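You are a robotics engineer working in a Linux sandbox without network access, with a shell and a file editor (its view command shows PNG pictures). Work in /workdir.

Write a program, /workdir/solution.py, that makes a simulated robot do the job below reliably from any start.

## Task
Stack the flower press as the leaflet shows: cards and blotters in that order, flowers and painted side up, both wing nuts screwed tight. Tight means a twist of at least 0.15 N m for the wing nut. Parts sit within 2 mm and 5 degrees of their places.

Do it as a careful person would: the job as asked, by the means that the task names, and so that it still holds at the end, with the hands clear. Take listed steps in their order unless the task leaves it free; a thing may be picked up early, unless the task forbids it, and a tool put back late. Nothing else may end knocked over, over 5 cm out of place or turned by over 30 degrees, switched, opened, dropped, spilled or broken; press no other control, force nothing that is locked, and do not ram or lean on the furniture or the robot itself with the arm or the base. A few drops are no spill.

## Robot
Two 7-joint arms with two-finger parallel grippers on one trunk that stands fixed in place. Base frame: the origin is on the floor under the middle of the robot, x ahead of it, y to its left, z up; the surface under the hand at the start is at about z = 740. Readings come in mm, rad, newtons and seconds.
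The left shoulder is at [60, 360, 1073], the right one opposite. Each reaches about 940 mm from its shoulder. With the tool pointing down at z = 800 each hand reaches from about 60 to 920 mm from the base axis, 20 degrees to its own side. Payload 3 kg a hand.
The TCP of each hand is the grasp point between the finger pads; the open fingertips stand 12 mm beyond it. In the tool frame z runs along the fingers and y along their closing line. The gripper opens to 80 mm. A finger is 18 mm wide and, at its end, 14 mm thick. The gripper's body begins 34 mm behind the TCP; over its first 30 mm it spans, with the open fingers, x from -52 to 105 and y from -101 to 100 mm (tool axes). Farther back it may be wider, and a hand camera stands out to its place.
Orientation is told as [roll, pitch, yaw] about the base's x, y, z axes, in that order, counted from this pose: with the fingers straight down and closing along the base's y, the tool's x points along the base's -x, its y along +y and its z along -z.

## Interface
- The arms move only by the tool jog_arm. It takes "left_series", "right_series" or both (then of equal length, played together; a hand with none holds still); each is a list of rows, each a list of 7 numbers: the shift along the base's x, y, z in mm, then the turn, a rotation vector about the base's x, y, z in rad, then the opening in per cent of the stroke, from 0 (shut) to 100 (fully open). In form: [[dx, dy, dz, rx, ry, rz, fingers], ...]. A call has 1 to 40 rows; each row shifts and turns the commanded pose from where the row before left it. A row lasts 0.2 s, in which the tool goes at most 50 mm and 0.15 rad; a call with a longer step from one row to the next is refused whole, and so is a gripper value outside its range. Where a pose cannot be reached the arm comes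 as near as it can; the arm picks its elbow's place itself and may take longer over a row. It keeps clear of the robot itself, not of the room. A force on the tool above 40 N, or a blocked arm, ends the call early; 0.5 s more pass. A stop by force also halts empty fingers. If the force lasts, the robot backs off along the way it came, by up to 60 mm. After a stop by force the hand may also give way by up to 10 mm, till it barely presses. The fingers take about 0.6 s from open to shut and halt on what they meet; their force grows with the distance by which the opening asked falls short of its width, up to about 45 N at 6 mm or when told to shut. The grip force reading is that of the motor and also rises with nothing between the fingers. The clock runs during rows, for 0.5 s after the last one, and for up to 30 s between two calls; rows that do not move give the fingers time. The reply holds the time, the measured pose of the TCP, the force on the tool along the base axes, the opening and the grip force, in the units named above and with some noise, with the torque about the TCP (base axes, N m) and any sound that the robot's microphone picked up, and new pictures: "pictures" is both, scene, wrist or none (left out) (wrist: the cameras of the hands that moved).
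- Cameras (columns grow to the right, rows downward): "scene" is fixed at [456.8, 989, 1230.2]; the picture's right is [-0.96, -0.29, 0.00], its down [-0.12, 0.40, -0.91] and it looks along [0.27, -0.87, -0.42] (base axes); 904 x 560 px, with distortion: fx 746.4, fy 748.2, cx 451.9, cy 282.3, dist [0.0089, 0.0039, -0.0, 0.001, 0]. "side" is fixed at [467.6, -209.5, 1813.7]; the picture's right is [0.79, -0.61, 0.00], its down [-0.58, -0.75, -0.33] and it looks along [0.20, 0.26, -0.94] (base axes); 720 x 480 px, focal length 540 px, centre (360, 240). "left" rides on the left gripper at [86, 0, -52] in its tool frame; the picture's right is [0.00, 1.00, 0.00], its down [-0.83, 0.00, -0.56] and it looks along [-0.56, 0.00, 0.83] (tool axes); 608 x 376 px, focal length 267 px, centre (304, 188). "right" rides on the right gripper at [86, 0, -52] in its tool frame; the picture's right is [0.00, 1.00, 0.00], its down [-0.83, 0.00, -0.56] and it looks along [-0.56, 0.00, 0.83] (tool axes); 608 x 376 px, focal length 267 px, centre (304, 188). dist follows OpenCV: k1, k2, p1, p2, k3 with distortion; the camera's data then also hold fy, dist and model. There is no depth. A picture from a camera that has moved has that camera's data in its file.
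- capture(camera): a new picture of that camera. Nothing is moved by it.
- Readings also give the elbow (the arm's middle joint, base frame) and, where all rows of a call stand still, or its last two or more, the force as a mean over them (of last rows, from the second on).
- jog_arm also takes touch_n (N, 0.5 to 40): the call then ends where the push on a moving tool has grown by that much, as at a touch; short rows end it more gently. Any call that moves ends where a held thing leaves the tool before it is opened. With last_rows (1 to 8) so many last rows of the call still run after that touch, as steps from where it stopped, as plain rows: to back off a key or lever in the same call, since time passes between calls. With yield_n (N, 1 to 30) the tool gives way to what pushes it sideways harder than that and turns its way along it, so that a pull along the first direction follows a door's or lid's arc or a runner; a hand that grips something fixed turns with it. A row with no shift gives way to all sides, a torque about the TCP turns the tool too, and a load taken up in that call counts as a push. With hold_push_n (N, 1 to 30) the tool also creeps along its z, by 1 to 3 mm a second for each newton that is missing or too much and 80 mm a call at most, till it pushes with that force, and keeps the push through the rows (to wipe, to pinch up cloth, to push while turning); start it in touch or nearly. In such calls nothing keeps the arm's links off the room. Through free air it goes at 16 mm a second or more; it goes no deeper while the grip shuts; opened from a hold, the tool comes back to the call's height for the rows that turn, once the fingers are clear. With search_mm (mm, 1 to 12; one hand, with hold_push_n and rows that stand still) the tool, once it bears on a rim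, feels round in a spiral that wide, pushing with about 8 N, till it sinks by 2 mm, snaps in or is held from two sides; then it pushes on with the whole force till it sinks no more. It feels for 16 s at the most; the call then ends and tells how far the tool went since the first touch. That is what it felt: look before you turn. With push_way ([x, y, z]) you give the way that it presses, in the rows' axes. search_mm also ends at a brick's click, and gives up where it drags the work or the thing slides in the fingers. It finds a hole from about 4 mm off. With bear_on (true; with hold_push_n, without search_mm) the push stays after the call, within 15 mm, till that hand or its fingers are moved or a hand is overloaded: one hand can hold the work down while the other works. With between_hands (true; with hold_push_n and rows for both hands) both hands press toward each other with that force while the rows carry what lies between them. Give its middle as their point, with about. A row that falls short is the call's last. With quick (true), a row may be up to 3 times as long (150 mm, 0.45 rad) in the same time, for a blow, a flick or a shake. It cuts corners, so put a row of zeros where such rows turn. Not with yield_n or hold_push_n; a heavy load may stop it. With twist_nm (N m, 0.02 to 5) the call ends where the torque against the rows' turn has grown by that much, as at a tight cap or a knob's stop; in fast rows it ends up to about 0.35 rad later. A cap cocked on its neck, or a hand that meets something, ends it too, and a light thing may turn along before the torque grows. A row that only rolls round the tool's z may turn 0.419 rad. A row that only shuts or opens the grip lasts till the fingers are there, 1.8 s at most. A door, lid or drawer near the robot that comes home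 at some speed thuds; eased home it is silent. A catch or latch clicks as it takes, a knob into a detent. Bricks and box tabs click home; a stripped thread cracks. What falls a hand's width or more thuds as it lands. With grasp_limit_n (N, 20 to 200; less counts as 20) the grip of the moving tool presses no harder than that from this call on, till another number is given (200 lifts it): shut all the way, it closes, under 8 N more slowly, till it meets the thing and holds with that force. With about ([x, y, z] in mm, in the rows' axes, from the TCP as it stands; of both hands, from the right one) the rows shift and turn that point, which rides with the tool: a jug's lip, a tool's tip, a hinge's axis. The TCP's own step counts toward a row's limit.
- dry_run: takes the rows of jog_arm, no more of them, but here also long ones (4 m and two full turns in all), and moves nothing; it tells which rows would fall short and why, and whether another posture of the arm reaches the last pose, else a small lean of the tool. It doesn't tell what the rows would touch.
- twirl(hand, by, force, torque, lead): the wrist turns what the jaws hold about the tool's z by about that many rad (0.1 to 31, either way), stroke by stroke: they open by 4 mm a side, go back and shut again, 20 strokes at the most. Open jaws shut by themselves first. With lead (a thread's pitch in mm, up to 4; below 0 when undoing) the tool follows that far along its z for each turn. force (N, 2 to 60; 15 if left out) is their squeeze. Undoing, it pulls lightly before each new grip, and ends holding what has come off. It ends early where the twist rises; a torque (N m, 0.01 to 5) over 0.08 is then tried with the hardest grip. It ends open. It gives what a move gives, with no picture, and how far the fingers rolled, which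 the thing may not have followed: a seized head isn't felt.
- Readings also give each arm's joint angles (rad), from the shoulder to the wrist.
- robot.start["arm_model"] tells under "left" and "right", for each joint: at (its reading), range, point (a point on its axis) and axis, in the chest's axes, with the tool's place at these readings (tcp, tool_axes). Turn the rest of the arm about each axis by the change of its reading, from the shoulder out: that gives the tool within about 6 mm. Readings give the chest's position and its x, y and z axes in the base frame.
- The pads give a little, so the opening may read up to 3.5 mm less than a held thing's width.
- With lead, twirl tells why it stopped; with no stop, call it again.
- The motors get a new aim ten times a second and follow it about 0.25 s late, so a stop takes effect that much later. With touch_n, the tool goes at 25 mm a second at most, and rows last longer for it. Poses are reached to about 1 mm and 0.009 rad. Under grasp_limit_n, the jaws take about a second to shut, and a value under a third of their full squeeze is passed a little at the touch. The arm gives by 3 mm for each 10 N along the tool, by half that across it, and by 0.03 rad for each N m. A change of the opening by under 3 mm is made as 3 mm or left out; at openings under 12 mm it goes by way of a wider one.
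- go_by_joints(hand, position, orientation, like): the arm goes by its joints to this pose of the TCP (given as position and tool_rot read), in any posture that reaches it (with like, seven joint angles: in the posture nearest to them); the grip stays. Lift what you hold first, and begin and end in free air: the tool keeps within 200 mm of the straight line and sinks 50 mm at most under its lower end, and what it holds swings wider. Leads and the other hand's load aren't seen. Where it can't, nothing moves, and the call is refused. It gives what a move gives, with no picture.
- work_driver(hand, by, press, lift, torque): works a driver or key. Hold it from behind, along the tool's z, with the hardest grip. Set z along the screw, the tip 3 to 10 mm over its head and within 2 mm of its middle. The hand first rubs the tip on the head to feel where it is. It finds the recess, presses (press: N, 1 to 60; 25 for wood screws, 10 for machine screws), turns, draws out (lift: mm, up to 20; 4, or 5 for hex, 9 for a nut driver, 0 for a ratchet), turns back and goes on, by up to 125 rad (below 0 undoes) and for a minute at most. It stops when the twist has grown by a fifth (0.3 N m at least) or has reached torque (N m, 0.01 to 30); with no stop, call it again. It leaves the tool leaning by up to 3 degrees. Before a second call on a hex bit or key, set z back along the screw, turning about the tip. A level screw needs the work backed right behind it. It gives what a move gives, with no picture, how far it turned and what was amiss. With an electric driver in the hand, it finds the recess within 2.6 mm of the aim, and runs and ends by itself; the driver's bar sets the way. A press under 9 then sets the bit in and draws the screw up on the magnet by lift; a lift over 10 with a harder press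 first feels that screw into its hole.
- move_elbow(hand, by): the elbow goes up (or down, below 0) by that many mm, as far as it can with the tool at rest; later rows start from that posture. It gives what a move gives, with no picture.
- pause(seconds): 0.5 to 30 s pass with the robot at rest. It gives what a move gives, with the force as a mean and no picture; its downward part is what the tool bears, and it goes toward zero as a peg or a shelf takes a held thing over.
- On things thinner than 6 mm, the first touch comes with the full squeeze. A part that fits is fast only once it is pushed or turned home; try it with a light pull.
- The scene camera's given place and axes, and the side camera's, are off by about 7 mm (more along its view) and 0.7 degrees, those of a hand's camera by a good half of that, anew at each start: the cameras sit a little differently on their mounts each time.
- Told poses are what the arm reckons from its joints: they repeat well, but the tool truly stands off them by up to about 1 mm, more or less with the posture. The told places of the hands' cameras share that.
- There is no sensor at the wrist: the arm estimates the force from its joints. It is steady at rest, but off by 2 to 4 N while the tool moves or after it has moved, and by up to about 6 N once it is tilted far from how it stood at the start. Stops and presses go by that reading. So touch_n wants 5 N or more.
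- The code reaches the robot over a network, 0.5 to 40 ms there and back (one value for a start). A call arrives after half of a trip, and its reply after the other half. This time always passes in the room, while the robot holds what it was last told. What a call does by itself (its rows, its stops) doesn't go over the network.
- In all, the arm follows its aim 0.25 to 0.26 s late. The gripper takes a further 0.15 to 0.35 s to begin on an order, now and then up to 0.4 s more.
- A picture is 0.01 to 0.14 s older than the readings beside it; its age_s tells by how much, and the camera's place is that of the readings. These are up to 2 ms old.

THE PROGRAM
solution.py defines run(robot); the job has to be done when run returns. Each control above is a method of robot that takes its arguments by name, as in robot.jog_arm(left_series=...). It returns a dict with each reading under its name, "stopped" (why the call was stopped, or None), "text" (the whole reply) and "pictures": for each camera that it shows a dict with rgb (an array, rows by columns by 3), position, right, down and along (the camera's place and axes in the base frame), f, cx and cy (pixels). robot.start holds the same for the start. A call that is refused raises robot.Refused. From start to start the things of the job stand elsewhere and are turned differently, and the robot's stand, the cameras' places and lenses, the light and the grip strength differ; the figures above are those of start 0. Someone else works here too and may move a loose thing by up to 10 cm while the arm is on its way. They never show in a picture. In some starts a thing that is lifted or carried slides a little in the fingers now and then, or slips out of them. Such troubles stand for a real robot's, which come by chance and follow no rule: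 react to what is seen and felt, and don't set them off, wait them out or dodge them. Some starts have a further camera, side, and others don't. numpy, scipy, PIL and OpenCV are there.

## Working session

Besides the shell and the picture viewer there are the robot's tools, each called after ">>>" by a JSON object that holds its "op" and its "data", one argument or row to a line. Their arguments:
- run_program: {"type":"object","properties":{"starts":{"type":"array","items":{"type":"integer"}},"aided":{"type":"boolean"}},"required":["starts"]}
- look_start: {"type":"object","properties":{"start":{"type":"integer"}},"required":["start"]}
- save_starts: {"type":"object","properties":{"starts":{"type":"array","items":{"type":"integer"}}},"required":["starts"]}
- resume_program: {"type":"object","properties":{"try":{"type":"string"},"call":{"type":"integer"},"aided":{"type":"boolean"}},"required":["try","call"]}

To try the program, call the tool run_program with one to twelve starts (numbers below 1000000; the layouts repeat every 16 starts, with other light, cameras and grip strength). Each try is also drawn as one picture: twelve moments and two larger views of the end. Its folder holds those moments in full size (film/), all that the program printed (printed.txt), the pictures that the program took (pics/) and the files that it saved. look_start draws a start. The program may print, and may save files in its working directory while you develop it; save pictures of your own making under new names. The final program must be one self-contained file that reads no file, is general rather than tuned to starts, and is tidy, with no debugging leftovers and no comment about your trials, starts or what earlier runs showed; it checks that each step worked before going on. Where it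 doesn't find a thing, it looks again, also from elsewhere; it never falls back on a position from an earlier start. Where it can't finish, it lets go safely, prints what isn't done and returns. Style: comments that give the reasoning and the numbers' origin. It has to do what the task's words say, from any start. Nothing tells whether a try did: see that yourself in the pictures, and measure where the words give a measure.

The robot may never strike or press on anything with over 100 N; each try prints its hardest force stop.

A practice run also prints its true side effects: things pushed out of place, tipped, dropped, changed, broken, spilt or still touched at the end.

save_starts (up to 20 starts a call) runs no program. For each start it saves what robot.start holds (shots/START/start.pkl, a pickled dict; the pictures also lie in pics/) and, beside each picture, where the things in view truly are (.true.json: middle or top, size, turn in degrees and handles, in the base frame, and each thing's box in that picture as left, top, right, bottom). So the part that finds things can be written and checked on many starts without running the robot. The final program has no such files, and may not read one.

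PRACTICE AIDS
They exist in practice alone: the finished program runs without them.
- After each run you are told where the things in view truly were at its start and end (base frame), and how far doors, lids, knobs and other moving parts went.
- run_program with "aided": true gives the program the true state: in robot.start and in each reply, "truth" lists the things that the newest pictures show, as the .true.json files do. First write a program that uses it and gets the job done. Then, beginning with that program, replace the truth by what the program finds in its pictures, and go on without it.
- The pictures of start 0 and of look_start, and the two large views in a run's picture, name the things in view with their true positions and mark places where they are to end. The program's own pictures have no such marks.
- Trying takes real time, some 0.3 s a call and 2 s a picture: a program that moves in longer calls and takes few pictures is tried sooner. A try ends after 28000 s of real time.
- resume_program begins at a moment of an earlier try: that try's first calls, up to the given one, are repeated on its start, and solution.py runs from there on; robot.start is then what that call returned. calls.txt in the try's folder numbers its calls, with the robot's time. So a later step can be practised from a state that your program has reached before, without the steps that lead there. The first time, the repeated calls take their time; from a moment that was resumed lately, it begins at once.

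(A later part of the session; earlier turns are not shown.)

```bash
cd /workdir && cat src/a_head.py src/b_vision.py
```

```text
"""Stack the flower press as its leaflet shows and screw both wing nuts tight.

The holes clear the bolts by 0.7 mm, but the hand cameras sit several mm off
their told places.  So each hand first calibrates its camera on a sheet.  From
then on a part is found by its colour, measured by its outline just before it
is taken, measured again in the hand, and checked once it has been put down.

Units are mm, rad, N and N m.  A pose is a 4 x 4 matrix in the base frame.  A
hand's pose has its origin at the TCP, z up toward the wrist, y along the
closing line and x pointing away from the camera.  A board's pose has its
origin in the middle of the top face and x along the length; a nut's has it
under the flange and x along the wings.
"""
from collections import namedtuple
from contextlib import suppress
from functools import cached_property, partial
from itertools import chain, islice, product

import cv2
import numpy as np
from scipy.optimize import least_squares
from scipy.spatial.transform import Rotation

# ------------------------------------------------------------------ the parts
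# All sizes were measured on the parts.

Board = namedtuple("Board", "name colour length width thick")
BASE = Board("base", "wood", 200.0, 60.0, 12.0)
CARD = Board("card", "wood", 194.0, 54.0, 4.0)
PANSY = Board("pansy blotter", "pink", 194.0, 54.0, 3.0)
FERN = Board("fern blotter", "yellow", 194.0, 54.0, 3.0)
DAISY = Board("daisy blotter", "blue", 194.0, 54.0, 3.0)
TOP = Board("top board", "green", 200.0, 56.0, 10.0)
ORDER = (CARD, PANSY, CARD, FERN, CARD, DAISY, CARD, TOP)  # leaflet steps 2 to 9

TABLE = 740.0
RAILS = TABLE + 14.0     # the sheets lie on drying rests of this height
BOLT_X = 82.0            # bolts and holes lie this far from a board's middle
BOLT_R = 3.0
BOLT_TOP = TABLE + 57.0
HOLE_R = 3.72
NUT_HEIGHT = 20.0
# A wing's outline as (distance from the axis, height over the flange's foot).
WING = ((4.6, 4.4), (10.3, 3.5), (15.3, 10.3), (15.9, 15.8), (14.8, 18.7),
        (13.2, 18.6), (9.5, 14.5), (7.5, 11.0))

# The leaflet is 420 mm wide and leans back by 0.675 mm for each mm of height.
# Its bottom row has three green drawings about 38 mm over the table; seen from
# the front in that plane, they lie so far back and to the left of its middle.
LEAFLET_HALF, LEAFLET_LEAN = 210.0, 0.675
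DRAWINGS_HEIGHT, DRAWINGS = 38.0, ((43.0, 152.0), (33.0, -47.0), (30.0, -151.0))

# Colours as ranges of log(R/G), log(G/B) and log(G), each less the table's own
# value in the same picture, which takes out the camera's cast and exposure.
COLOURS = {
    "wood": ((0.11, 0.50), (0.20, 1.20), (-1.10, 0.05)),
    "pink": ((0.07, 0.40), (-0.30, 0.04), (-0.90, 0.40)),
    "yellow": ((-0.10, 0.12), (0.10, 0.90), (-0.30, 0.50)),
    "blue": ((-0.55, -0.09), (-0.45, -0.05), (-0.90, 0.40)),
    "green": ((-0.90, -0.17), (0.12, 1.00), (-1.80, -0.10)),
    "brass": ((0.05, 0.70), (0.80, 4.00), (-1.30, 0.20)),
    "glare": ((0.08, 0.70), (0.20, 4.00), (-1.30, 0.50)),  # brass, also where it mirrors a lamp
    "table": ((-0.08, 0.10), (-0.10, 0.40), (-1.30, 0.40)),
}


class Mishap(Exception):
    """A step went wrong in a way that a fresh look and a new try may mend."""


class Trouble(Exception):
    """A step can't be done; the message says why."""


# ------------------------------------------------------------------- geometry

def pose_at(x=0.0, y=0.0, z=0.0, yaw=0.0, pitch=0.0, roll=0.0):
    pose = np.eye(4)
    pose[:3, :3] = Rotation.from_euler("xyz", [roll, pitch, yaw]).as_matrix()
    pose[:3, 3] = x, y, z
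    return pose


def shifted(pose, x=0.0, y=0.0, z=0.0):
    """The pose, shifted along the base frame's axes."""
    return pose_at(x, y, z) @ pose


def at_height(pose, z):
    return shifted(pose, z=z - pose[2, 3])


def level(pose, z=None):
    """The pose without its tilt, and at height z if that is given."""
    return pose_at(*pose[:2, 3], pose[2, 3] if z is None else z, yaw_of(pose))


def yaw_of(pose):
    return np.arctan2(pose[1, 0] - pose[0, 1], pose[0, 0] + pose[1, 1])


def tilt_of(pose):
    return np.arccos(np.clip(pose[2, 2], -1.0, 1.0))


def wrap(angle, period=2 * np.pi):
    return (angle + period / 2) % period - period / 2


def facing(pose, yaw):
    """Of a two-ended part's two poses, the one whose x is nearer to yaw."""
    if np.cos(yaw_of(pose) - yaw) < 0:
        return pose @ pose_at(yaw=np.pi)
    return pose


def apply(pose, points):
    return np.asarray(points, float) @ pose[:3, :3].T + pose[:3, 3]


def into(pose, points):
    """Points of the base frame, told in the pose's own axes."""
    return (np.asarray(points, float) - pose[:3, 3]) @ pose[:3, :3]


def apart(a, b):
    """The level distance between two poses."""
    return np.linalg.norm(a[:2, 3] - b[:2, 3])


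def box(xs, ys, zs):
    return np.array([(x, y, z) for x in xs for y in ys for z in zs], float)


def circle(radius, z, count=24):
    angle = np.arange(count) * 2 * np.pi / count
    return np.c_[radius * np.cos(angle), radius * np.sin(angle), np.full(count, z)]


# ------------------------------------------------------------------- pictures

def sample(image, uv, outside=None):
    """The image's values at the places uv, an array of rows x columns x 2."""
    border = cv2.BORDER_REPLICATE if outside is None else cv2.BORDER_CONSTANT
    return cv2.remap(image, uv.astype(np.float32), None, cv2.INTER_LINEAR,
                     borderMode=border, borderValue=outside or 0)


def fill(mask, uv, value):
    """Paint the convex hull of the points uv, to a sixteenth of a pixel."""
    hull = cv2.convexHull(np.round(np.clip(uv, -2000, 4000) * 16).astype(np.int32))
    cv2.fillConvexPoly(mask, hull, value, shift=4)


class View:
    """A hand camera's picture, with the hand's pose when it was taken."""

    def __init__(self, arm, picture):
        self.arm, self.hand, self.opening = arm, arm.pose, arm.width
        self.focal = picture["f"]
        self.centre = np.array([picture["cx"], picture["cy"]]) - 0.5  # in pixel indices
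        self.rgb = cv2.GaussianBlur(picture["rgb"].astype(np.float32), (0, 0), 0.7)

    @property
    def eye(self):
        return self.hand @ self.arm.mount

    def project(self, points, eye=None):
        seen = into(self.eye if eye is None else eye, points)
        return seen[..., :2] / np.maximum(seen[..., 2:], 1.0) * self.focal + self.centre

    def unproject(self, uv, z):
        """The point at height z that is seen at uv."""
        ray = self.eye[:3, :3] @ np.r_[(np.asarray(uv) - self.centre) / self.focal, 1.0]
        return self.eye[:3, 3] + ray * (z - self.eye[2, 3]) / min(ray[2], -1e-3)

    @cached_property
    def clear(self):
        """1 where the picture shows the room, 0 on the fingers and at its rim."""
        mask = np.zeros(self.rgb.shape[:2], np.uint8)
        mask[2:-2, 2:-2] = 1
        half = self.opening / 2
        finger = np.r_[box((-12, 12), (half - 1, half + 18), (-14, 14)),
                       box((-14, 14), (half + 8, half + 32), (30,))]
        for side in (1, -1):
            fill(mask, self.project(apply(self.hand, finger * (1, side, 1))), 0)
        return mask.astype(np.float32)

    @cached_property
    def tone(self):
        """Each pixel's log(R/G), log(G/B) and log(G), less the table's."""
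        red, green, blue = np.moveaxis(np.log(self.rgb + 4), 2, 0)
        tone = np.dstack([red - green, green - blue, green])
        pixels = tone[::4, ::4][self.clear[::4, ::4] > 0]
        pixels = pixels[pixels[:, 2] > np.percentile(pixels[:, 2], 25)]
        # The table is the commonest hue near a warm white: a mean shift finds it.
        white = np.array([0.04, 0.12])
        for spread in (0.10, 0.07, 0.05, 0.04, 0.04, 0.04):
            weight = np.exp(-0.5 * ((pixels[:, :2] - white) ** 2).sum(1) / spread ** 2) + 1e-12
            white = weight @ pixels[:, :2] / weight.sum()
        bright = np.percentile(pixels[weight > 0.3 * weight.max(), 2], 75)
        return tone - np.float32([*white, bright])

    def likeness(self, colour):
        """From 0 to 1, how well each pixel has that colour."""
        low, high = np.float32(COLOURS[colour]).T
        inside = np.minimum(self.tone - low, high - self.tone) / np.float32([0.05, 0.06, 0.15])
        return np.clip(inside.min(2) + 0.5, 0, 1)

    def edges(self, points, tangents, reach):
        """Look up to reach pixels to either side of an outline for its edge.

        Gives where the edge is seen, the outline's normal there, and whether
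        an edge was seen at all.  Of two edges the nearer one is favoured.
        """
        uv = self.project(points)
        along = self.project(points + 0.1 * tangents) - uv
        along /= np.linalg.norm(along, axis=1, keepdims=True) + 1e-9
        normal = along[:, ::-1] * (1, -1)
        steps = np.arange(-reach - 1, reach + 1.01, 0.5)
        lines = uv[:, None] + normal[:, None] * steps[:, None]
        profile = sum(sample(self.rgb, lines + k * along[:, None]) for k in (-1, 0, 1)) / 3
        slope = np.linalg.norm(profile[:, 2:] - profile[:, :-2], axis=2)
        steps = steps[1:-1]
        best = (slope * np.exp(-0.5 * (steps / reach) ** 2)).argmax(1).clip(1, len(steps) - 2)
        before, peak, after = (slope[np.arange(len(uv)), best + k] for k in (-1, 0, 1))
        vertex = (before - after) / np.minimum(before - 2 * peak + after, -1e-3)
        found = uv + normal * (steps[best] + 0.25 * vertex.clip(-2, 2))[:, None]
        return found, normal, peak > 4  # the grain alone gives slopes of 1 to 3

    def shows(self, points):
        return sample(self.clear, self.project(points)[None], outside=0.0)[0] > 0.99


class Plan:
    """A rectangle of a level plane, seen from above as rows (x) and columns (y)."""

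    def __init__(self, x, y, half_x, half_y, cell):
        self.cell, self.corner = cell, np.array([x - half_x, y - half_y])
        steps = [np.arange(0, 2 * half + cell, cell) for half in (half_x, half_y)]
        self.xy = np.stack(np.meshgrid(*steps, indexing="ij"), 2) + self.corner

    def of(self, view, image, z, unseen):
        """What the image shows at height z; the value unseen where it shows nothing."""
        uv = view.project(np.dstack([self.xy, np.full(self.xy.shape[:2], z)]))
        seen = sample(view.clear, uv, outside=0.0)
        return sample(image, uv) * seen + np.float32(unseen) * (1 - seen)

    def index(self, points):
        """Column and row of points of the base frame."""
        return ((points[..., :2] - self.corner) / self.cell)[..., ::-1]

    def match(self, image, pattern, size, yaws, least):
        """Places (score, x, y, yaw), best first, where the image is like the pattern.

        pattern(u, v) gives where the colour should be and where it shouldn't;
        the score is the colour's share in the first less that in the second.
        """
        steps = np.arange(-(size // self.cell), size // self.cell + 1) * self.cell
        x, y = np.meshgrid(steps, steps, indexing="ij")
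        best, turn = np.full(image.shape, -1.0, np.float32), np.zeros(image.shape)
        for yaw in yaws:
            on, off = pattern(x * np.cos(yaw) + y * np.sin(yaw), y * np.cos(yaw) - x * np.sin(yaw))
            score = cv2.filter2D(image, -1, np.float32(on / on.sum() - off / off.sum()))
            turn[score > best] = yaw
            best = np.maximum(best, score)
        peaks = (best >= cv2.dilate(best, np.ones((21, 21)))) & (best > least)
        return sorted(((best[i, j], *self.xy[i, j], turn[i, j]) for i, j in np.argwhere(peaks)),
                      reverse=True)


def whole_table():
    """All that the hands can reach, and the leaflet behind it."""
    return Plan(700, 160, 360, 600, 3.0)


def around(pose):
    return Plan(*pose[:2, 3], 160, 160, 2.0)


# ------------------------------------------------------- finding things by colour

def spot_boards(view, board, z, plan, yaws=np.radians(np.arange(0, 180, 3))):
    """(score, pose), best first, of rectangles of the board's size and colour.

    Only a band on either side of the rim counts, so the flowers don't.
    """
    def rim(u, v):
        out = np.maximum(abs(u) - board.length / 2, abs(v) - board.width / 2)
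        return (-9 < out) & (out < -1), (2 < out) & (out < 8)

    image = plan.of(view, view.likeness(board.colour), z, unseen=0.4)
    return [(score, pose_at(x, y, z, yaw))
            for score, x, y, yaw in plan.match(image, rim, 116, yaws, least=0.4)]


def spot_leaflet(view, top_boards):
    """The middle of the leaflet's lower edge, x pointing into it; None if it isn't seen."""
    def drawings(u, v):
        out = np.min([np.hypot((u - back) / 18, (v - left) / 34) for back, left in DRAWINGS], axis=0)
        return np.exp(-out ** 2), (abs(u - 35) < 55) & (abs(v) < 205) & (out > 1.8)

    green = view.likeness("green")
    for pose in top_boards:  # as green as its drawings
        fill(green, view.project(apply(pose, box((-120, 120), (-48, 48), (0,)))), 0)
    plan, z = Plan(930, 160, 270, 600, 3.0), TABLE + DRAWINGS_HEIGHT
    # From afar the drawings' red flowers blur into their green, but stay as dark.
    dark = np.float32(np.interp(view.tone[..., 2], (-0.6, -0.25), (1, 0)))
    near_green = cv2.dilate(plan.of(view, green, z, unseen=0.0), np.ones((17, 17)))
    image = plan.of(view, dark, z, unseen=0.0) * near_green
    for _, x, y, yaw in plan.match(image, drawings, 225, np.radians(np.arange(-26, 27)), least=0.5):
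        return pose_at(x, y, TABLE, yaw)
    return None


def spot_nuts(view, z=TABLE):
    """(score, pose), best first, of brass spots as big as a nut at height z.

    Wood in the shade comes up to a yellowness of 1.1 or so; the nuts have 1.25
    to 2.2.  In a lamp's glare they are as pale as wood; such a spot must be
    wholly in view, lest it be the end of a rail.
    """
    found, inner = [], cv2.erode(view.clear, np.ones((5, 5))) > 0
    for colour in ("brass", "glare"):
        count, labels, stats, middles = cv2.connectedComponentsWithStats(
            np.uint8(view.likeness(colour) * view.clear > 0.5))
        for k in range(1, count):
            point = view.unproject(middles[k], z + 9)
            scale = into(view.eye, point)[2] / view.focal  # mm per pixel
            area, span = stats[k, cv2.CC_STAT_AREA] * scale ** 2, stats[k, 2:4].max() * scale
            if 90 < area < 800 and span < 60:  # a nut's outline holds 250 to 450 mm2
                yellow, whole = view.tone[labels == k, 1], inner[labels == k].all()
                if yellow.mean() > 1.15 or (colour == "glare" and yellow.max() > 0.7 and whole):
                    found.append((yellow.mean(), pose_at(*point[:2], z)))
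    return sorted(found, key=lambda spot: -spot[0])


# ------------------------------------------------- measuring things by outline

# How far a guess may be off, in a part's x, y, z, yaw, pitch and roll.
LYING = np.array([4, 4, 1.0, 0.04, 0.004, 0.004])    # level, at a known height
ANYHOW = np.array([6, 6, 8.0, 0.06, 0.08, 0.04])     # after a fall
LEANING = np.array([3, 2, 2.0, 0.02, 0.01, 0.05])    # on a long edge
< truncated lines 344-384 >
...y, 0, -y, x, 0) for x, y, _ in circle(1.0, 0.0)]
        radius = BOLT_R - 0.15  # the thread's valleys make it look that much thinner
        for angle in away + np.linspace(-1.4, 1.4, 13):
            x, y = np.cos(angle), np.sin(angle)
            rows.append((radius * x, radius * y, -1, -y, x, 0))
        for angle in (away - np.pi / 2, away + np.pi / 2):
            rows += [(radius * np.cos(angle), radius * np.sin(angle), -z, 0, 0, 1)
                     for z in np.linspace(2, shaft, 8)]
        return np.array(rows, float)
    return outline


def trace(view, outline, pose, reach):
    """The outline's points in view, where their edges are seen, and how many are in view."""
    # A rough search takes all the edges that it can get, lest it mistake one rim of a hole for the other.
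    rows = outline(into(pose, view.eye[:3, 3]), slack=max(reach - 4, 0) / 3)
    rows = rows[view.shows(apply(pose, rows[:, :3]))]
    if len(rows) < 8:
        return np.empty((0, 3)), np.empty((0, 2)), np.empty((0, 2)), 1
    found, normal, seen = view.edges(apply(pose, rows[:, :3]), rows[:, 3:] @ pose[:3, :3].T, reach)
    return rows[seen, :3], found[seen], normal[seen], len(rows)


def misfit(view, traced, pose, eye=None):
    """How many pixels each traced edge lies off the outline at this pose."""
    points, found, normal, _ = traced
    return ((view.project(apply(pose, points), eye) - found) * normal).sum(1)


def quality_of(view, outline, pose):
    """The share of the outline that has an edge within a pixel or so.

    It is over 0.8 for a true pose and mostly under 0.5 for a false one.
    """
    traced = trace(view, outline, pose, 1.5)
    return (abs(misfit(view, traced, pose)) < 1.1).sum() / traced[3]


def fit_outline(view, outline, guess, spread, reaches=(10, 6, 4, 2.5, 2)):
    """The pose near guess that puts the outline on the picture's edges, and its quality.

    spread tells how far the guess may be off in its x, y, z, yaw, pitch and roll.
    """
    step = np.zeros(6)
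    for reach in reaches:
        traced = trace(view, outline, guess @ pose_at(*step * spread), reach)
        step = least_squares(
            lambda s: np.r_[misfit(view, traced, guess @ pose_at(*s * spread)), 0.5 * s],
            step, loss="soft_l1", f_scale=max(0.4, reach / 6), max_nfev=20).x
    pose = guess @ pose_at(*step * spread)
    return pose, quality_of(view, outline, pose)


def scan(view, parts, guess, reach_x, reach_y, reach_yaw=0.0, weigh=np.sqrt):
    """Try all level poses within reach of guess; gives the one with the sharpest outline.

    parts are (outline, its place on the thing).  Unlike a fit, this isn't
    led astray by a stronger edge close beside the true one.
    """
    rows = np.concatenate([outline(into(guess, view.eye[:3, 3]) - place) + np.r_[place, 0, 0, 0]
                           for outline, place in parts])
    moves = box(*(np.linspace(-reach, reach, 2 * round(reach / step) + 1)
                  for reach, step in ((reach_x, 0.15), (reach_y, 0.15), (reach_yaw, 0.002))))
    # The turns are small enough to be taken as shifts.
    points = rows[:, :3] + moves[:, None] * (1, 1, 0) + moves[:, None, 2:] * np.cross((0, 0, 1), rows[:, :3])
    uv = view.project(apply(guess, points))
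    along = view.project(apply(guess, points + 0.1 * rows[:, 3:])) - uv
    normal = along[..., ::-1] * (1, -1) / (np.linalg.norm(along, axis=2, keepdims=True) + 1e-9)
    slope = np.linalg.norm(sample(view.rgb, uv + normal) - sample(view.rgb, uv - normal), axis=2)
    x, y, yaw = moves[(weigh(slope) * view.shows(apply(guess, rows[:, :3]))).sum(1).argmax()]
    return guess @ pose_at(x, y, yaw=yaw)


def scan_bolt(view, guess, shaft, reach_x, reach_y):
    """A bolt's tip.  Strong edges count little more than plain ones, or the hole's black gap would win."""
    return scan(view, [(bolt_outline(shaft), np.zeros(3))], guess, reach_x, reach_y,
                weigh=lambda slope: slope / (slope + 9))[:3, 3]


def redness(view, pose):
    """How red a wooden rectangle is for its yellowness: 0.27 for the base, 0.34 for a card.

    Shade makes both redder and yellower, along curves that the logarithm makes level.
    """
    points = apply(pose, box(np.linspace(-65, 65, 14), np.linspace(-18, 18, 7), (0,)))
    red, yellow, _ = np.median(sample(view.tone, view.project(points)[None])[0], axis=0)
    return red - 0.1 * np.log(max(yellow, 0.2))


def has_colour(view, board, pose):
    """Whether the board's border, which is free of flowers, has its colour at this pose."""
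    border = apply(pose, box(np.linspace(-90, 90, 19), (4 - board.width / 2, board.width / 2 - 4), (0,)))
    border = border[view.shows(border)]
    if board.colour == "wood" and (redness(view, pose) > 0.305) != (board is CARD):
        return False
    return len(border) > 10 and sample(view.likeness(board.colour), view.project(border)[None]).mean() > 0.3


def shows_flowers(view, pose):
    """Whether a board's middle has sharp changes of hue, which shadows don't make.

    A fifth of it changes by over 0.075 in 2 mm on the palest flowers, and by under 0.03 on a plain face.
    """
    grid = box(np.arange(-64, 65, 2), np.arange(-20, 21, 2), (0,)).reshape(65, 21, 3)
    hue = cv2.blur(sample(view.tone, view.project(apply(pose, grid)))[..., :2], (2, 2))
    return np.percentile(np.hypot(*np.gradient(hue, axis=(0, 1))).sum(2), 80) > 0.047


def starts_near(view, board, guess):
    """Rough poses from which to measure a board that is within 45 mm of guess."""
    spots = spot_boards(view, board, guess[2, 3], around(guess),
                        yaw_of(guess) + np.radians(np.arange(-16, 17, 2)))
    return [pose for _, pose in spots if apart(pose, guess) < 45][:2] + [guess]


def measure_board(view, board, guess):
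    """The pose of a board that lies within 45 mm of guess, or None."""
    def fits(z, spread, reaches):
        found = [fit_outline(view, board_outline(board), start, spread, reaches)
                 for start in starts_near(view, board, at_height(guess, z))]
        return [fit for fit in found if has_colour(view, board, fit[0])]

    found = fits(guess[2, 3], LYING, (8, 5, 3, 2, 2))
    if all(quality < 0.85 for _, quality in found):  # perhaps it lies higher, lower or aslant
        for z in TABLE + np.array([5, 20, 35, 50, 62]):
            found += [(pose, quality - 0.05) for pose, quality in fits(z, ANYHOW, (24, 16, 10, 6, 4, 2.5, 2))]
    pose, quality = max(found, key=lambda fit: fit[1], default=(None, 0.0))
    return pose if quality > 0.72 else None


def measure_leaning(view, board, stack):
    """(quality, pose) of all fits of a sheet that leans on the press from its +y side.

    stack is the pose of the stack's top.  The sheet stands either on the table
    against the stack's edge, or on the stack against the bolts, so its slope
    tells where its foot is.  Its holes tell it from the stack's own side.
    """
    outline, half = board_outline(board), board.width / 2
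    props = ((TABLE, half, stack[2, 3]), (stack[2, 3], BOLT_R, BOLT_TOP))
    for (floor, prop_y, prop_z), slope in product(props, np.radians(np.arange(20, 91, 5))):
        foot = prop_y + min((prop_z - floor) / np.tan(slope), board.width * np.cos(slope))
        pose = at_height(stack, floor) @ pose_at(y=foot, roll=-slope) @ pose_at(0, -half, board.thick)
        for reaches in ((0, 5, 0.03), (45, 0), (0, 3, 0.03)):
            pose = scan(view, [(outline, np.zeros(3))], pose, *reaches)
        pose, quality = fit_outline(view, outline, pose, LEANING, (6, 4, 2.5, 2))
        holes = quality_of(view, holes_outline(board), pose)
        if quality > 0.85 and holes > 0.6 and has_colour(view, board, pose):
            yield quality + holes, pose


def measure_held(view, board, held):
    """A board's pose in the hand, from its long edges and the hole under the camera; or None."""
    outline, best, least = board_outline(board), None, 0.72
    for x, z in ((0, 0), (0, -4), (5, -2), (-5, -2), (10, -4), (-10, -4), (0, 4)):  # it may have slid
        # The stack's edges run close beside the board's, so at first it is kept between the jaws.
        pose, _ = fit_outline(view, outline, view.hand @ held @ pose_at(x, z=z), IN_HAND * (1, 0, 1, 0, 1, 0),
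                              (22, 14, 8, 4))
        pose, quality = fit_outline(view, outline, pose, IN_HAND, (3, 2, 2))
        if quality > least:
            best, least = np.linalg.inv(view.hand) @ pose, quality
        if quality > 0.92:
            break
    return best


def measure_stack(view, board, guess):
    """The pose midway between the bolts, or None if the press isn't within 45 mm of guess.

    guess is the pose of the board that should lie on top; the camera is over
    the bolt at its -x end.
    """
    top, rise = board_outline(board), BOLT_TOP - guess[2, 3]
    shaft = min(rise - 2, 25)
    parts = [(top, np.zeros(3))]
    if rise > 40:  # the base's rim shows round the first card, and more plainly
        parts.append((board_outline(BASE), np.array([0, 0, TABLE + BASE.thick - guess[2, 3]])))
    bolt = (bolt_outline(shaft), np.array([-BOLT_X, 0, rise]))
    poses = [scan(view, parts + [bolt], scan(view, parts, start, 0, 4, 0.03), 8, 0)
             for start in starts_near(view, board, guess)]
    pose = max(poses, key=lambda pose: quality_of(view, top, pose))
    pose = scan(view, parts, pose, 0, 0.6, 0.006)
    holes = [at_height(pose, BOLT_TOP) @ pose_at(end * BOLT_X) for end in (-1, 1)]
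    near, far = scan_bolt(view, holes[0], shaft, 1.2, 1.2), holes[1][:3, 3]
    # A card on its rest looks just like one on the press, but for the bolt's grey tip.
    tip = sample(view.likeness(board.colour), view.project(near + circle(1.5, 0.0))[None]).mean()
    if quality_of(view, top, pose) < 0.6 or tip > 0.5 or not has_colour(view, board, pose):
        return None
    if board is not BASE:  # seen from the side, the far bolt tells about as much as its hole
        far = (far + scan_bolt(view, holes[1], shaft, 0.0, 1.2)) / 2
    return pose_at(*near[:2], guess[2, 3], np.arctan2(*(far - near)[1::-1])) @ pose_at(BOLT_X)


# A nut as convex pieces: flange, boss and wings.  On its side it rests on the
# flange and the wing tips, 109 degrees over; its pose then has the wings toward -x.
STANDING = [np.r_[circle(8.8, 0.0), circle(8.8, 2.5)], np.r_[circle(5.9, 2.0), circle(5.9, 11.0)]]
STANDING += [np.array([(side * r, y, z) for r, z in WING for y in (-1.5, 1.5)]) for side in (1, -1)]
FALLEN = [apply(pose_at(8, 0, 9.1, pitch=np.radians(-109)) @ pose_at(yaw=np.pi / 2), piece)
          for piece in STANDING]
ALL_ROUND = np.radians(np.arange(0, 360, 15))


def fit_nut(view, shape, guess, yaws=(0.0,)):
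    """The pose near guess, turned by about one of yaws, whose silhouette covers the brass best.

    Also gives the overlap of the two over their union: about 0.8 for a true
    fit, and from afar 0.6 for a fallen nut.
    """
    middle = apply(guess, (0, 0, 9))
    half = int(34 * view.focal / max(into(view.eye, middle)[2], 60))
    corner = np.round(view.project(middle)) - half
    window = np.dstack(np.meshgrid(*[np.arange(2 * half)] * 2)) + corner
    seen = sample(view.clear, window, outside=0.0)
    # Brass is redder than all but wood, and mostly yellower than that.  Where it
    # shines it is paler, but unlike a shadow it is at least as bright as the table.
    red, yellow, bright = np.moveaxis(sample(view.tone, window), 2, 0)
    bright = bright - max(np.percentile(bright, 75), -0.1)
    pale = np.interp(red, (0.07, 0.12, 0.2, 0.3), (0, 1, 1, 0))
    brass = np.max([np.interp(red, (0.08, 0.22, 0.8, 1.1), (0, 1, 1, 0)),
                    pale * np.interp(bright, (-0.3, -0.15), (0, 1)),
                    np.interp(bright, (0.08, 0.18), (0, 1))], axis=0)
    brass *= np.interp(yellow, (0.9, 1.4), (0.8, 1)) * seen

    def overlap(pose):
        mask = np.zeros((6 * half, 6 * half), np.uint8)  # drawn three times as fine
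        for piece in shape:
            fill(mask, (view.project(apply(pose, piece)) - corner) * 3 + 1, 255)
        drawn = cv2.resize(mask, seen.shape, interpolation=cv2.INTER_AREA) / 255 * seen
        near = cv2.dilate(drawn, np.ones((half // 8 * 2 + 1,) * 2))  # within 4 mm
        return np.minimum(drawn, brass).sum() / (np.maximum(drawn, brass * near).sum() + 1e-6)

    # A drawn silhouette changes in jumps, so small steps serve better than slopes.
    def polish(pose):
        best = overlap(pose)
        for size in (2.5, 1.2, 0.6, 0.3, 0.15):
            for _ in range(6):
                before = best
                for x, y, yaw in np.r_[np.eye(3), -np.eye(3)] * size:
                    probe = pose @ pose_at(x, y, yaw=yaw / 12)
                    score = overlap(probe)
                    if score > best:
                        pose, best = probe, score
                if best == before:
                    break
        return pose, best

    starts = sorted((guess @ pose_at(yaw=yaw) for yaw in yaws), key=overlap)
    return max(map(polish, starts[-len(starts) // 4:]), key=lambda fit: fit[1])


def measure_nut(view, guess):
    """The pose and the shape of a loose nut near guess, and the overlap.

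    Seen with its wings across, a standing nut looks nearly like a fallen one,
    which must therefore fit better by a margin.
    """
    standing, overlap = fit_nut(view, STANDING, guess, ALL_ROUND[:12])
    fallen, other = fit_nut(view, FALLEN, guess, ALL_ROUND)
    return (fallen, FALLEN, other) if other > overlap + 0.02 else (standing, STANDING, overlap)


def calibrate(arm, views, board, poses):
    """Correct the camera's mount so that all views show the board in one place.

    poses are the board's as fitted in each view alone.  The board is known to
    lie level on the rails, which fixes the camera's height.  Says whether the
    edges and the holes then fit in every view.
    """
    outline, told = board_outline(board), arm.mount
    guess = level(poses[0], RAILS + board.thick)
    # The mount may be 4 mm and 0.01 rad off, more along its view; the board anywhere.
    spread = np.array([4, 4, 6, 0.01, 0.01, 0.01, 50, 50, 0.1, 0.5, 0.001, 0.001])
    step = np.zeros(12)

    def unpack(s):
        return told @ pose_at(*(s * spread)[:6]), guess @ pose_at(*(s * spread)[6:])

    def misfits(s):
        mount, pose = unpack(s)
        return np.concatenate([misfit(view, traced, pose, view.hand @ mount)
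                               for view, traced in zip(views, traces)] + [0.3 * s])

    for reach in (3, 10, 6, 3, 2):
        traces = [trace(view, outline, pose, reach) for view, pose in zip(views, poses)]
        step = least_squares(misfits, step, loss="soft_l1", f_scale=max(0.4, reach / 8)).x
        arm.mount, pose = unpack(step)
        poses = [pose] * len(views)

    return all(quality_of(view, outline, pose) > 0.8 and quality_of(view, holes_outline(board), pose) > 0.6
               for view in views)
```

```bash
cd /workdir && cat src/c_arm.py && sed -n 1,330p src/d_job.py
```

```text
# ------------------------------------------------------------------- the arms

TIPS = 12.0         # the fingertips stand this far below the TCP
TRAVEL_Z = 835.0    # here they pass 6 mm over a nut that sits on top of a bolt
ROW_S = 0.2
# By the arm's model, the wrist lies 207 mm behind the TCP and 88 mm off the
# tool's axis, and gets 719 mm from the shoulder at most.  Of that reach of
# 807 mm, some is kept as a bend for steadiness.
WRIST_BACK, WRIST_OFF, REACH = 207.0, 88.0, 790.0
# The hand as boxes (lowest corner, highest corner): its body, its camera and the wrist.
HAND_BOXES = (((-45, -103, 34), (54, 103, 130)), ((-108, -40, 39), (-45, 40, 130)),
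              ((-65, -65, 130), (65, 65, 280)))


class Arm:
    """One arm with its hand and camera.  replies[-1] is the robot's latest reply."""

    def __init__(self, robot, replies, side):
        self.robot, self.replies, self.side = robot, replies, side
        self.sign = 1 if side == "left" else -1
        self.shoulder = np.array([60.0, 360.0 * self.sign, 1073.0])
        self.opening = self.width  # as last asked; 0 while gripping
        picture, eye = robot.start["pictures"][side], np.eye(4)
        axes = np.array([picture["right"], picture["down"], picture["along"]]).T
        eye[:3, :3], eye[:3, 3] = Rotation.from_matrix(axes).as_matrix(), picture["position"]
        self.mount = np.linalg.inv(self.pose) @ eye

    def read(self, name):
        return self.replies[-1][f"{self.side}_{name}"]

    @property
    def pose(self):
        return pose_at(*self.read("position"), *self.read("tool_rot")[::-1])

    @property
    def width(self):
        return self.read("grip_width")

    @property
    def force(self):
        return np.array(self.read("contact_force"))

    # What the arm can do where.

    def bearing(self, pose):
        return np.arctan2(pose[1, 3] - self.shoulder[1], pose[0, 3] - self.shoulder[0])

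    def mid_yaw(self, pose):
        """The yaw at which the wrist is in the middle of its range of 2 x 164 degrees."""
        return self.bearing(pose) - self.sign * np.pi / 4

    def handy(self, pose):
        """Of a part's two poses, the one that the wrist takes more easily."""
        return facing(pose, self.mid_yaw(pose))

    def stretch(self, pose):
        """How much of its reach the arm needs for this pose of the hand."""
        x, y, z = into(pose, self.shoulder)
        return np.hypot(np.hypot(x, y) - WRIST_OFF, z - WRIST_BACK) + WRIST_OFF

    def reaches(self, pose, spare=0.0):
        return (self.stretch(pose) + spare <= REACH
                and abs(wrap(yaw_of(pose) - self.mid_yaw(pose))) < np.radians(156))

    def pulled_in(self, pose):
        """The pose, drawn level toward the shoulder till it is within reach."""
        bearing = self.bearing(pose)
        while self.stretch(pose) > REACH:
            pose = shifted(pose, -5 * np.cos(bearing), -5 * np.sin(bearing))
        return pose

    # Moving.

    def jog(self, rows, **options):
        """Play rows of (shift, turn) with the present opening.  Says why they stopped early."""
        series = [[*map(float, row), min(self.opening / 0.8, 100.0)] for row in rows]
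        for first in range(0, len(series), 40):
            reply = self.robot.jog_arm(**{f"{self.side}_series": series[first:first + 40]}, **options)
            self.replies[:] = [reply]
            if reply["stopped"]:
                if "left the tool" in reply["stopped"]:
                    self.open(self.width + 14)  # lest the closing jaws catch it by a corner
                    raise Mishap("it slipped out of the fingers")
                return reply["stopped"]
        return None

    def rows_to(self, target, speed, spin=0.7):
        """Straight rows from the measured pose to target, the yaw going by the wrist's middle."""
        ends = []
        for pose in (self.pose, target):
            yaw = self.mid_yaw(pose) + wrap(yaw_of(pose) - self.mid_yaw(pose))
            lean = Rotation.from_matrix(pose[:3, :3] @ pose_at(yaw=-yaw)[:3, :3]).as_rotvec()
            ends.append(np.r_[pose[:3, 3], lean, yaw])
        way = ends[1] - ends[0]
        turn = np.linalg.norm(way[3:6]) + abs(way[6])
        count = int(max(np.linalg.norm(way[:3]) / speed, turn / spin) / ROW_S) + 1
        path = np.linspace(*ends, count + 1)
        turns = Rotation.from_rotvec(path[:, 3:6]) * Rotation.from_rotvec(path[:, 6:] * (0, 0, 1))
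        return np.c_[np.diff(path[:, :3], axis=0), (turns[1:] * turns[:-1].inv()).as_rotvec()]

    def off(self, target):
        """How far the hand is from target; a turn counts as at 80 mm from the TCP."""
        error = np.linalg.inv(self.pose) @ target
        return max(np.linalg.norm(error[:3, 3]), 80 * Rotation.from_matrix(error[:3, :3]).magnitude())

    def go(self, target, speed=220.0, within=3.0):
        """Go through free air and come to rest there.

        An arm may fall short without saying so, so the readings are checked
        and the rest is made up.  Even the shortest move lands 0.3 to 1 mm off,
        by chance; so each further try is allowed a little more.
        """
        for allowed in within + np.linspace(0, 0.5, 8):
            stopped = self.jog(np.r_[self.rows_to(target, speed), np.zeros((1, 6))])
            if stopped:
                raise Mishap(f"the {self.side} arm was stopped: {stopped}")
            if self.off(target) < allowed:
                return
            if self.off(target) > 1.5 and np.linalg.norm(self.force) > 9:  # in free air it reads up to 6 N
                raise Mishap(f"the {self.side} hand has met something")
        if self.off(target) > 3.5:
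            raise Mishap(f"the {self.side} arm can't get there")

    def raise_elbow(self):
        """With the hand where it is, bring the elbow up as far as it goes, as it stood at first."""
        with suppress(self.robot.Refused):
            self.replies[:] = [self.robot.move_elbow(hand=self.side, by=200)]

    def roll_back(self, target):
        """Turn counter-clockwise on the spot to target's yaw; a plain roll may go twice as fast."""
        angle = (yaw_of(target) - yaw_of(self.pose) + 1) % (2 * np.pi) - 1
        count = int(abs(angle) / 0.3) + 1
        self.jog([(0, 0, 0, 0, 0, angle / count)] * count)

    def feel(self, target, speed=12.0, force=6.0):
        """Go slowly toward target; says whether something was touched on the way."""
        return bool(self.jog(self.rows_to(target, speed), touch_n=force))

    def bear_down(self, push):
        """Press straight down on what is held.

        The arm gives at its joints, so a push comes with an outward shove of a
        third of it, enough to slide the press.  Drawing the aim back takes
        that away, by 3 N for each mm.
        """
        idle, bearing = self.force, self.bearing(self.pose)
        shove = -push / 3 * np.array([np.cos(bearing), np.sin(bearing)])
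        for _ in range(4):
            self.jog([(*shove / 3 / 3, 0, 0, 0, 0)] * 3 + [(0,) * 6] * 3, hold_push_n=push)
            shove = (self.force - idle)[:2]
            if np.linalg.norm(shove) < 2.5:
                break

    def grip(self, force):
        self.opening = 0.0
        self.jog(np.zeros((3, 6)), grasp_limit_n=force)

    def open(self, opening):
        self.opening = min(opening, 80.0)
        self.jog(np.zeros((3, 6)))

    def rise(self, z=TRAVEL_Z, speed=100.0):
        if self.pose[2, 3] < z - 3:
            self.go(at_height(self.pose, z), speed)

    def look(self):
        return View(self, self.robot.capture(camera=self.side)["pictures"][self.side])


def with_fingers(opening):
    """The hand's boxes and three more round both fingers, which flare outward from their tips."""
    return *HAND_BOXES, *(((-10, -opening / 2 - thick, low), (10, opening / 2 + thick, high))
                          for low, high, thick in ((3 - TIPS, 8, 14), (8, 20, 22), (20, 34, 31)))


def hand_points(pose):
    """Points on the underside of the hand's body and camera."""
    return apply(pose, np.concatenate([
        box(np.linspace(low[0], high[0], 5), np.linspace(low[1], high[1], 9), (low[2], low[2] + 30))
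        for low, high in HAND_BOXES]))


def hand_gap(pose, boxes, points):
    """How far the hand's boxes stay from the points; 0 if they meet one."""
    local = into(pose, points)
    return min(np.linalg.norm(local - local.clip(low, high), axis=1).min() for low, high in boxes)


def finger_points(pose, opening):
    """Points under both fingertips, which are 18 mm wide and 14 mm thick."""
    across = opening / 2 + np.array([0, 7, 14])
    return apply(pose, box((-9, 0, 9), np.r_[across, -across], (-TIPS,)))


# -------------------------------------------------------------------- the job

NUT_GRIP = 17.0     # the TCP's height over a nut's foot: the pads span the boss and the wings
FALLEN_GRIP = 14.5  # the same for a fallen nut, whose wing tips lie 2 to 6 mm over the table
# Openings that pass down beside a nut's boss, over its 34 mm wings, and round them as the hand turns.
OVER_BOSS, OVER_WINGS, ROUND_WINGS = 24.0, 42.0, 48.0
CARRY_Z = 822.0     # a sheet in hand then passes 18 mm over the bolts
# With the bolt's chamfer, a hole may be 1.5 mm off.  One that catches is tried so far across and along.
NUDGES = ((0, 0), (1.1, 0), (-1.1, 0), (0, 1), (0, -1))
TRIES = 7


def on_rails(board, pose):
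    return tilt_of(pose) < 0.03 and abs(pose[2, 3] - board.thick - RAILS) < 2


def grasp_of(arm, board, pose, grip):
    """The hand's pose for gripping a board by its long edges, at the place grip along it."""
    # The tips go 5 mm below the underside, so the board may slide a little and still be held.
    return arm.handy(pose) @ grip @ pose_at(z=TIPS - 5 - board.thick)


def off_the_table(hand, opening):
    """The hand's pose, raised as far as the fingertips need to miss the table."""
    return shifted(hand, z=max(0.0, TABLE + 0.2 - finger_points(hand, opening)[:, 2].min()))


class Job:
    def __init__(self, robot):
        replies = [robot.start]
        self.left, self.right = self.arms = [Arm(robot, replies, side) for side in ("left", "right")]
        self.busy = None      # the arm that is out over the table
        self.table = None     # the outline of the table's top
        self.leaflet = None
        self.press = None     # the base's pose, taken at the height of the bolts' tips
        self.sheets = []      # [board, pose] of the parts still to be stacked
        self.sheet = None     # the one of them that is being laid
        self.nuts = []        # where the loose nuts were seen last, the one being worked on first
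        self.stack = [BASE]
        self.held = None      # the pose, in the hand's axes, of the board in hand
        self.home = None      # where the sheet being laid may be put back
        self.vacated = []     # the places on the rests from which sheets have been taken
        self.lost = False     # whether the part being fitted has been in the hand already
        self.misses = 0       # how often in a row the fingers have missed that part
        self.caught = []      # the ends, as +1 or -1, at which it has caught on a bolt
        self.turned = 0.0     # how far the nut being screwed on has been turned
        self.tight = []       # the bolts, as +1 or -1 along the press, that are done

    def run(self):
        self.survey()
        self.retry("bring the base within reach", self.settle_base)
        for board in ORDER:
            self.lay(board)
        for end in (1, -1):
            self.turned, self.lost, self.misses = 0.0, False, 0
            self.retry("screw a wing nut on", self.fit_wing_nut, end)
            self.tight.append(end)

    def retry(self, what, step, *arguments):
        for again in range(TRIES):
            try:
                if again:
                    self.let_go()
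                    self.ease_arms()
                return step(*arguments)
            except Mishap as why:
                print(f"Trying again to {what}: {why}.")
        raise Trouble(f"could not {what}")

    # ---- moving about

    def use(self, arm):
        """Only one hand is over the table at a time; the other waits at its side."""
        if self.busy not in (arm, None):
            self.park(self.busy)
        self.busy = arm

    def park(self, arm):
        self.travel(arm, pose_at(430, 480 * arm.sign, 980, -arm.sign * np.pi / 2))

    def travel(self, arm, target, speed=220.0, within=3.0):
        """Go to a pose over the table without passing over the parts' tops or the leaflet."""
        low = min(target[2, 3], TRAVEL_Z)
        arm.rise(low)
        # A hand turning with a sheet in it sweeps 150 mm; sideways moves keep that much room.
        if self.leaflet is not None and arm.off(target) > 40:
            for pose in (arm.pose, target):
                over = into(self.leaflet, pose[:3, 3])[0] + 150 - (pose[2, 3] - TABLE) * LEAFLET_LEAN
                if over > 15:
                    arm.go(shifted(pose, *-over * self.leaflet[:2, 0]), speed, within=10)
        arm.go(target, speed, within)

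    def let_go(self):
        """After a mishap: set down what may still be held, open and get clear."""
        arm = self.busy
        if arm.opening == 0:
            if arm.width > 5 and arm.pose[2, 3] > TABLE + 30:
                arm.feel(at_height(arm.pose, TABLE + 18), speed=20)
            arm.open(arm.width + 14)
        arm.rise()

    def ease_arms(self):
        """An elbow may sink and wander round till the first joint is at its end, 2.86 rad."""
        for arm in self.arms:
            if abs(arm.read("joint angles")[0]) > 2:
                self.use(arm)
                self.park(arm)
                arm.raise_elbow()

    @property
    def stack_top(self):
        # The blotters settle to 2.8 mm.
        return TABLE + sum(2.8 if board.thick == 3 else board.thick for board in self.stack)

    @property
    def other_sheets(self):
        return [sheet[1] for sheet in self.sheets if sheet is not self.sheet]

    def bolt(self, end):
        return self.press @ pose_at(end * BOLT_X)

    def in_leaflet(self, points, margin):
        """Which points are behind the leaflet's face, or within margin of it."""
        if self.leaflet is None:
            return np.zeros(np.shape(points)[:-1], bool)
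        local = into(self.leaflet, points)
        return ((local[..., 0] + margin > local[..., 2] * LEAFLET_LEAN)
                & (abs(local[..., 1]) < LEAFLET_HALF + margin))

    def hand_fits(self, pose, boxes=HAND_BOXES):
        """Whether the hand's boxes stay off the table, the leaflet, the press and the other nuts."""
        points = hand_points(pose)
        press = np.r_[box((-BOLT_X, BOLT_X), (0,), (0, -10, -20, -30, -40)),
                      box(np.linspace(-100, 100, 41), (-28, -9, 9, 28), (self.stack_top - BOLT_TOP,))]
        nuts = [level(nut, TABLE) for nut in self.nuts[1:]]
        nuts += [at_height(self.bolt(end), self.stack_top) for end in self.tight]
        things = [apply(self.press, press)] + [apply(nut, circle(17, NUT_HEIGHT, 8)) for nut in nuts]
        return (points[:, 2].min() > TABLE + 10 and not self.in_leaflet(points, 8).any()
                and hand_gap(pose, boxes, np.concatenate(things)) > 3)

    def on_table(self, pose, margin=0.0):
        return (cv2.pointPolygonTest(self.table, tuple(map(float, pose[:2, 3])), True) > margin
                and not self.in_leaflet(at_height(pose, TABLE)[:3, 3], 0))

    def nearest_arm(self, pose):
        return min(self.arms, key=lambda arm: arm.stretch(level(pose)))

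    # ---- the first look round

    def survey(self):
        for arm in self.arms:
            arm.opening = 80.0
            arm.go(pose_at(500, 50 + 270 * arm.sign, 1050))
        views = [arm.look() for arm in self.arms]
        self.take_stock(views)
        self.park(self.right)
        for arm in self.arms:
            # The sheets in the middle of this arm's range come first, the pale pansy last.
            sheets = sorted(self.sheets, key=lambda sheet: abs(arm.stretch(sheet[1]) - 600)
                            + 300 * (sheet[0] is PANSY))
            if not any(self.calibrate_camera(arm, *sheet) for sheet in sheets[:4]):
                raise Trouble(f"could not calibrate the {arm.side} camera")
        # The fingers hide the back of the table from the first two places, so the hand
        # now leans forward.  With the cameras true, the first pictures tell more, too.
        for x, y, lean in ((700, 120, 0.3), (700, 330, 0.3), (660, -100, 0.3), (450, 100, 0), (450, 480, 0)):
            views.append(self.look_down(self.nearest_arm(pose_at(x, y + 20)), x, y, lean=lean))
            self.take_stock(views)
            if self.leaflet is None:
                self.leaflet = spot_leaflet(views[-1], [pose for board, pose in self.sheets if board is TOP])
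            if len(self.sheets) == len(ORDER) and self.leaflet is not None:
                break
        if self.press is None:
            raise Trouble("could not find the base")
        for _, spot in sorted(chain(*map(spot_nuts, views)), key=lambda spot: -spot[0]):
            is_new = all(apart(spot, nut) > 25 for nut in self.nuts)
            if is_new and len(self.nuts) < 2 and self.may_be_nut(spot):
                self.nuts.append(spot)

    def look_down(self, arm, x, y, z=1030.0, lean=0.0):
        self.use(arm)
        arm.opening = 80.0
        self.travel(arm, arm.pulled_in(pose_at(x, y, z, pitch=-lean)))
        return arm.look()

    def take_stock(self, views):
        plan = whole_table()
        bare = self.bare_table(views, plan)
        _, labels, stats, _ = cv2.connectedComponentsWithStats(bare)
        top = labels == 1 + stats[1:, cv2.CC_STAT_AREA].argmax()
        self.table = cv2.convexHull(plan.xy[top].astype(np.float32))

        def best(board, count):
            spots = [(score, view, pose) for view in views
                     for score, pose in spot_boards(view, board, RAILS + board.thick, plan)
                     if score > 0.47 and self.on_table(pose, 10)]
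            kept = []
            for _, view, pose in sorted(spots, key=lambda spot: -spot[0]):
                if all((abs(into(other, pose[:3, 3])[:2]) > (150, 45)).any() for _, other in kept):
                    kept.append((view, pose))
            return kept[:count]

        self.sheets = [[board, pose] for board in (PANSY, FERN, DAISY, TOP) for _, pose in best(board, 1)]
        wood = best(CARD, 5)
        if wood:
            wood.sort(key=lambda spot: redness(*spot))
            self.press = level(wood[0][1], BOLT_TOP)
            self.sheets += [[CARD, pose] for _, pose in wood[1:]]

    def bare_table(self, views, plan, ignore=None):
        """1 where a view shows the bare table top and no view shows anything else.

        What lies within the hull of the points ignore counts as bare.
        """
        seen = []
        for view in views:
            image = view.likeness("table")
            if ignore is not None:
                fill(image, view.project(ignore), 1)
            seen.append(plan.of(view, image, TABLE, unseen=0.5))
        bare = np.uint8((np.max(seen, 0) > 0.6) & (np.min(seen, 0) > 0.3))
        return cv2.morphologyEx(bare, cv2.MORPH_CLOSE, np.ones((3, 3)))  # drops specks

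    def calibrate_camera(self, arm, board, guess):
        """Look at one sheet from five poses; says whether the views agree.

        Turning the hand shows where the camera sits, changing the height shows
        how it is tilted, and shifting sideways shows how it is turned.
        """
        self.use(arm)
        guess, told, views, poses = arm.handy(guess), arm.mount, [], []
        across = arm.sign * np.pi / 2  # turned by this, the camera is between the sheet and the robot
        for x, z, yaw in ((-40, 880, 0), (-15, 815, 0), (-50, 850, across), (50, 850, across),
                          (20, 835, 2 * across)):
            hands = (level(guess, z) @ pose_at(x, yaw=share * yaw) for share in (1, 0.85, 0.7))
            hand = next(filter(arm.reaches, hands), None)
            if hand is None:
                continue
            self.travel(arm, hand)
            views.append(arm.look())
            spots = spot_boards(views[-1], board, RAILS + board.thick, around(guess),
                                yaw_of(guess) + np.radians(np.arange(-12, 13, 2)))
            spots = [pose for _, pose in spots if apart(pose, guess) < 35]
            if not spots:
                return False
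            poses.append(fit_outline(views[-1], board_outline(board), spots[0],
                                     np.array([4, 4, 6, 0.03, 0.015, 0.015]), (16, 10, 6, 3, 2))[0])
            if len(poses) == 1:
                guess = poses[0]
        if len(views) > 3 and calibrate(arm, views, board, poses):
            return True
        arm.mount = told
        return False

    # ---- finding a board again

    def stand_off(self, arm):
        """The TCP's place along a board that brings the camera 15 mm short of the hole.

        So it sees the hole, and a bolt through it, even with the board in hand.
        """
        return pose_at(-BOLT_X - 15 - arm.mount[0, 3])

    def inspect(self, arm, board, guess, measure=measure_board):
        """Measure a board from straight above.  Gives its pose, or None."""
        self.use(arm)
        arm.opening = board.width + 14
        for _ in range(3):
            guess = arm.handy(guess)
            self.travel(arm, arm.pulled_in(level(guess, TRAVEL_Z) @ self.stand_off(arm)))
            pose = measure(arm.look(), board, guess)
            if pose is None or (apart(pose, guess) < 6 and abs(wrap(yaw_of(pose) - yaw_of(guess))) < 0.06):
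                break
            guess = pose
        return pose

    def sightings(self, arm, board, near, heights):
        """Rough poses of a board as seen from high up, first round the place near, then all over."""
        x, y = near[:2, 3]
        for eye_x, eye_y in ((x - 70, y), (500, 50 + 250 * arm.sign), (600, 50), (500, 50 - 250 * arm.sign)):
            eye = pose_at(eye_x, eye_y, 1000)
            looker = arm if arm.stretch(eye) < REACH + 60 else self.nearest_arm(eye)
            view = self.look_down(looker, *eye[:3, 3])
            spots = [(score - apart(pose, near) / 600, pose) for z in heights
                     for score, pose in spot_boards(view, board, z, Plan(eye_x + 120, eye_y, 300, 400, 3.0))
                     if self.on_table(pose, -20)]
            tried = []
            for _, guess in sorted(spots, key=lambda spot: -spot[0]):
                if len(tried) < 3 and all(apart(guess, other) > 30 for other in tried):
                    tried.append(guess)
                    yield guess

    def search(self, arm, board, near):
        """Look for a loose sheet; it may lie on the table, on a rest or on the press."""
        for guess in self.sightings(arm, board, near, (745, 765, 790)):
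            pose = self.inspect(self.arm_for(board, guess), board, guess)
            if pose is not None and self.is_loose(pose):
                return pose
        raise Mishap(f"the {board.name} is not to be seen")

    def measure_press(self, arm):
        """Find the press with this arm's own camera, from where it will lay a sheet.

        The arm's own errors are then the same in measuring and in laying.
        """
        top, was = self.stack[-1], at_height(self.press, self.stack_top)
        for guess in chain([was], self.sightings(arm, top, was, [self.stack_top])):
            # Nobody moves a thing by more than 100 mm.
            pose = self.inspect(arm, top, guess, measure_stack) if apart(guess, was) < 150 else None
            if pose is not None:
                self.press = facing(level(pose, BOLT_TOP), yaw_of(was))
                return
        raise Mishap("the press is not to be seen")

    # ---- taking and putting down boards

    def take_board(self, arm, board, pose, grip):
        grasp = off_the_table(grasp_of(arm, board, pose, grip), board.width + 14)
        if board is BASE:  # high enough for the camera to pass over the bolt
            grasp = level(grasp, TABLE + 18)
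        arm.go(shifted(grasp, z=24), 120, within=0.8)
        arm.feel(grasp, speed=20)
        arm.grip(20)  # the lightest grip, so that a card doesn't buckle
        if abs(arm.width - board.width + 0.6) > 3:  # the pads give by 0.6 mm
            raise Mishap(f"the fingers missed the {board.name}")
        pose = arm.handy(pose)
        centred = pose @ pose_at(y=into(pose, arm.pose[:3, 3])[1])  # by the closing jaws
        self.held = np.linalg.inv(arm.pose) @ centred

    def put_board(self, arm, board, place):
        """Put the board in hand down at the pose place."""
```

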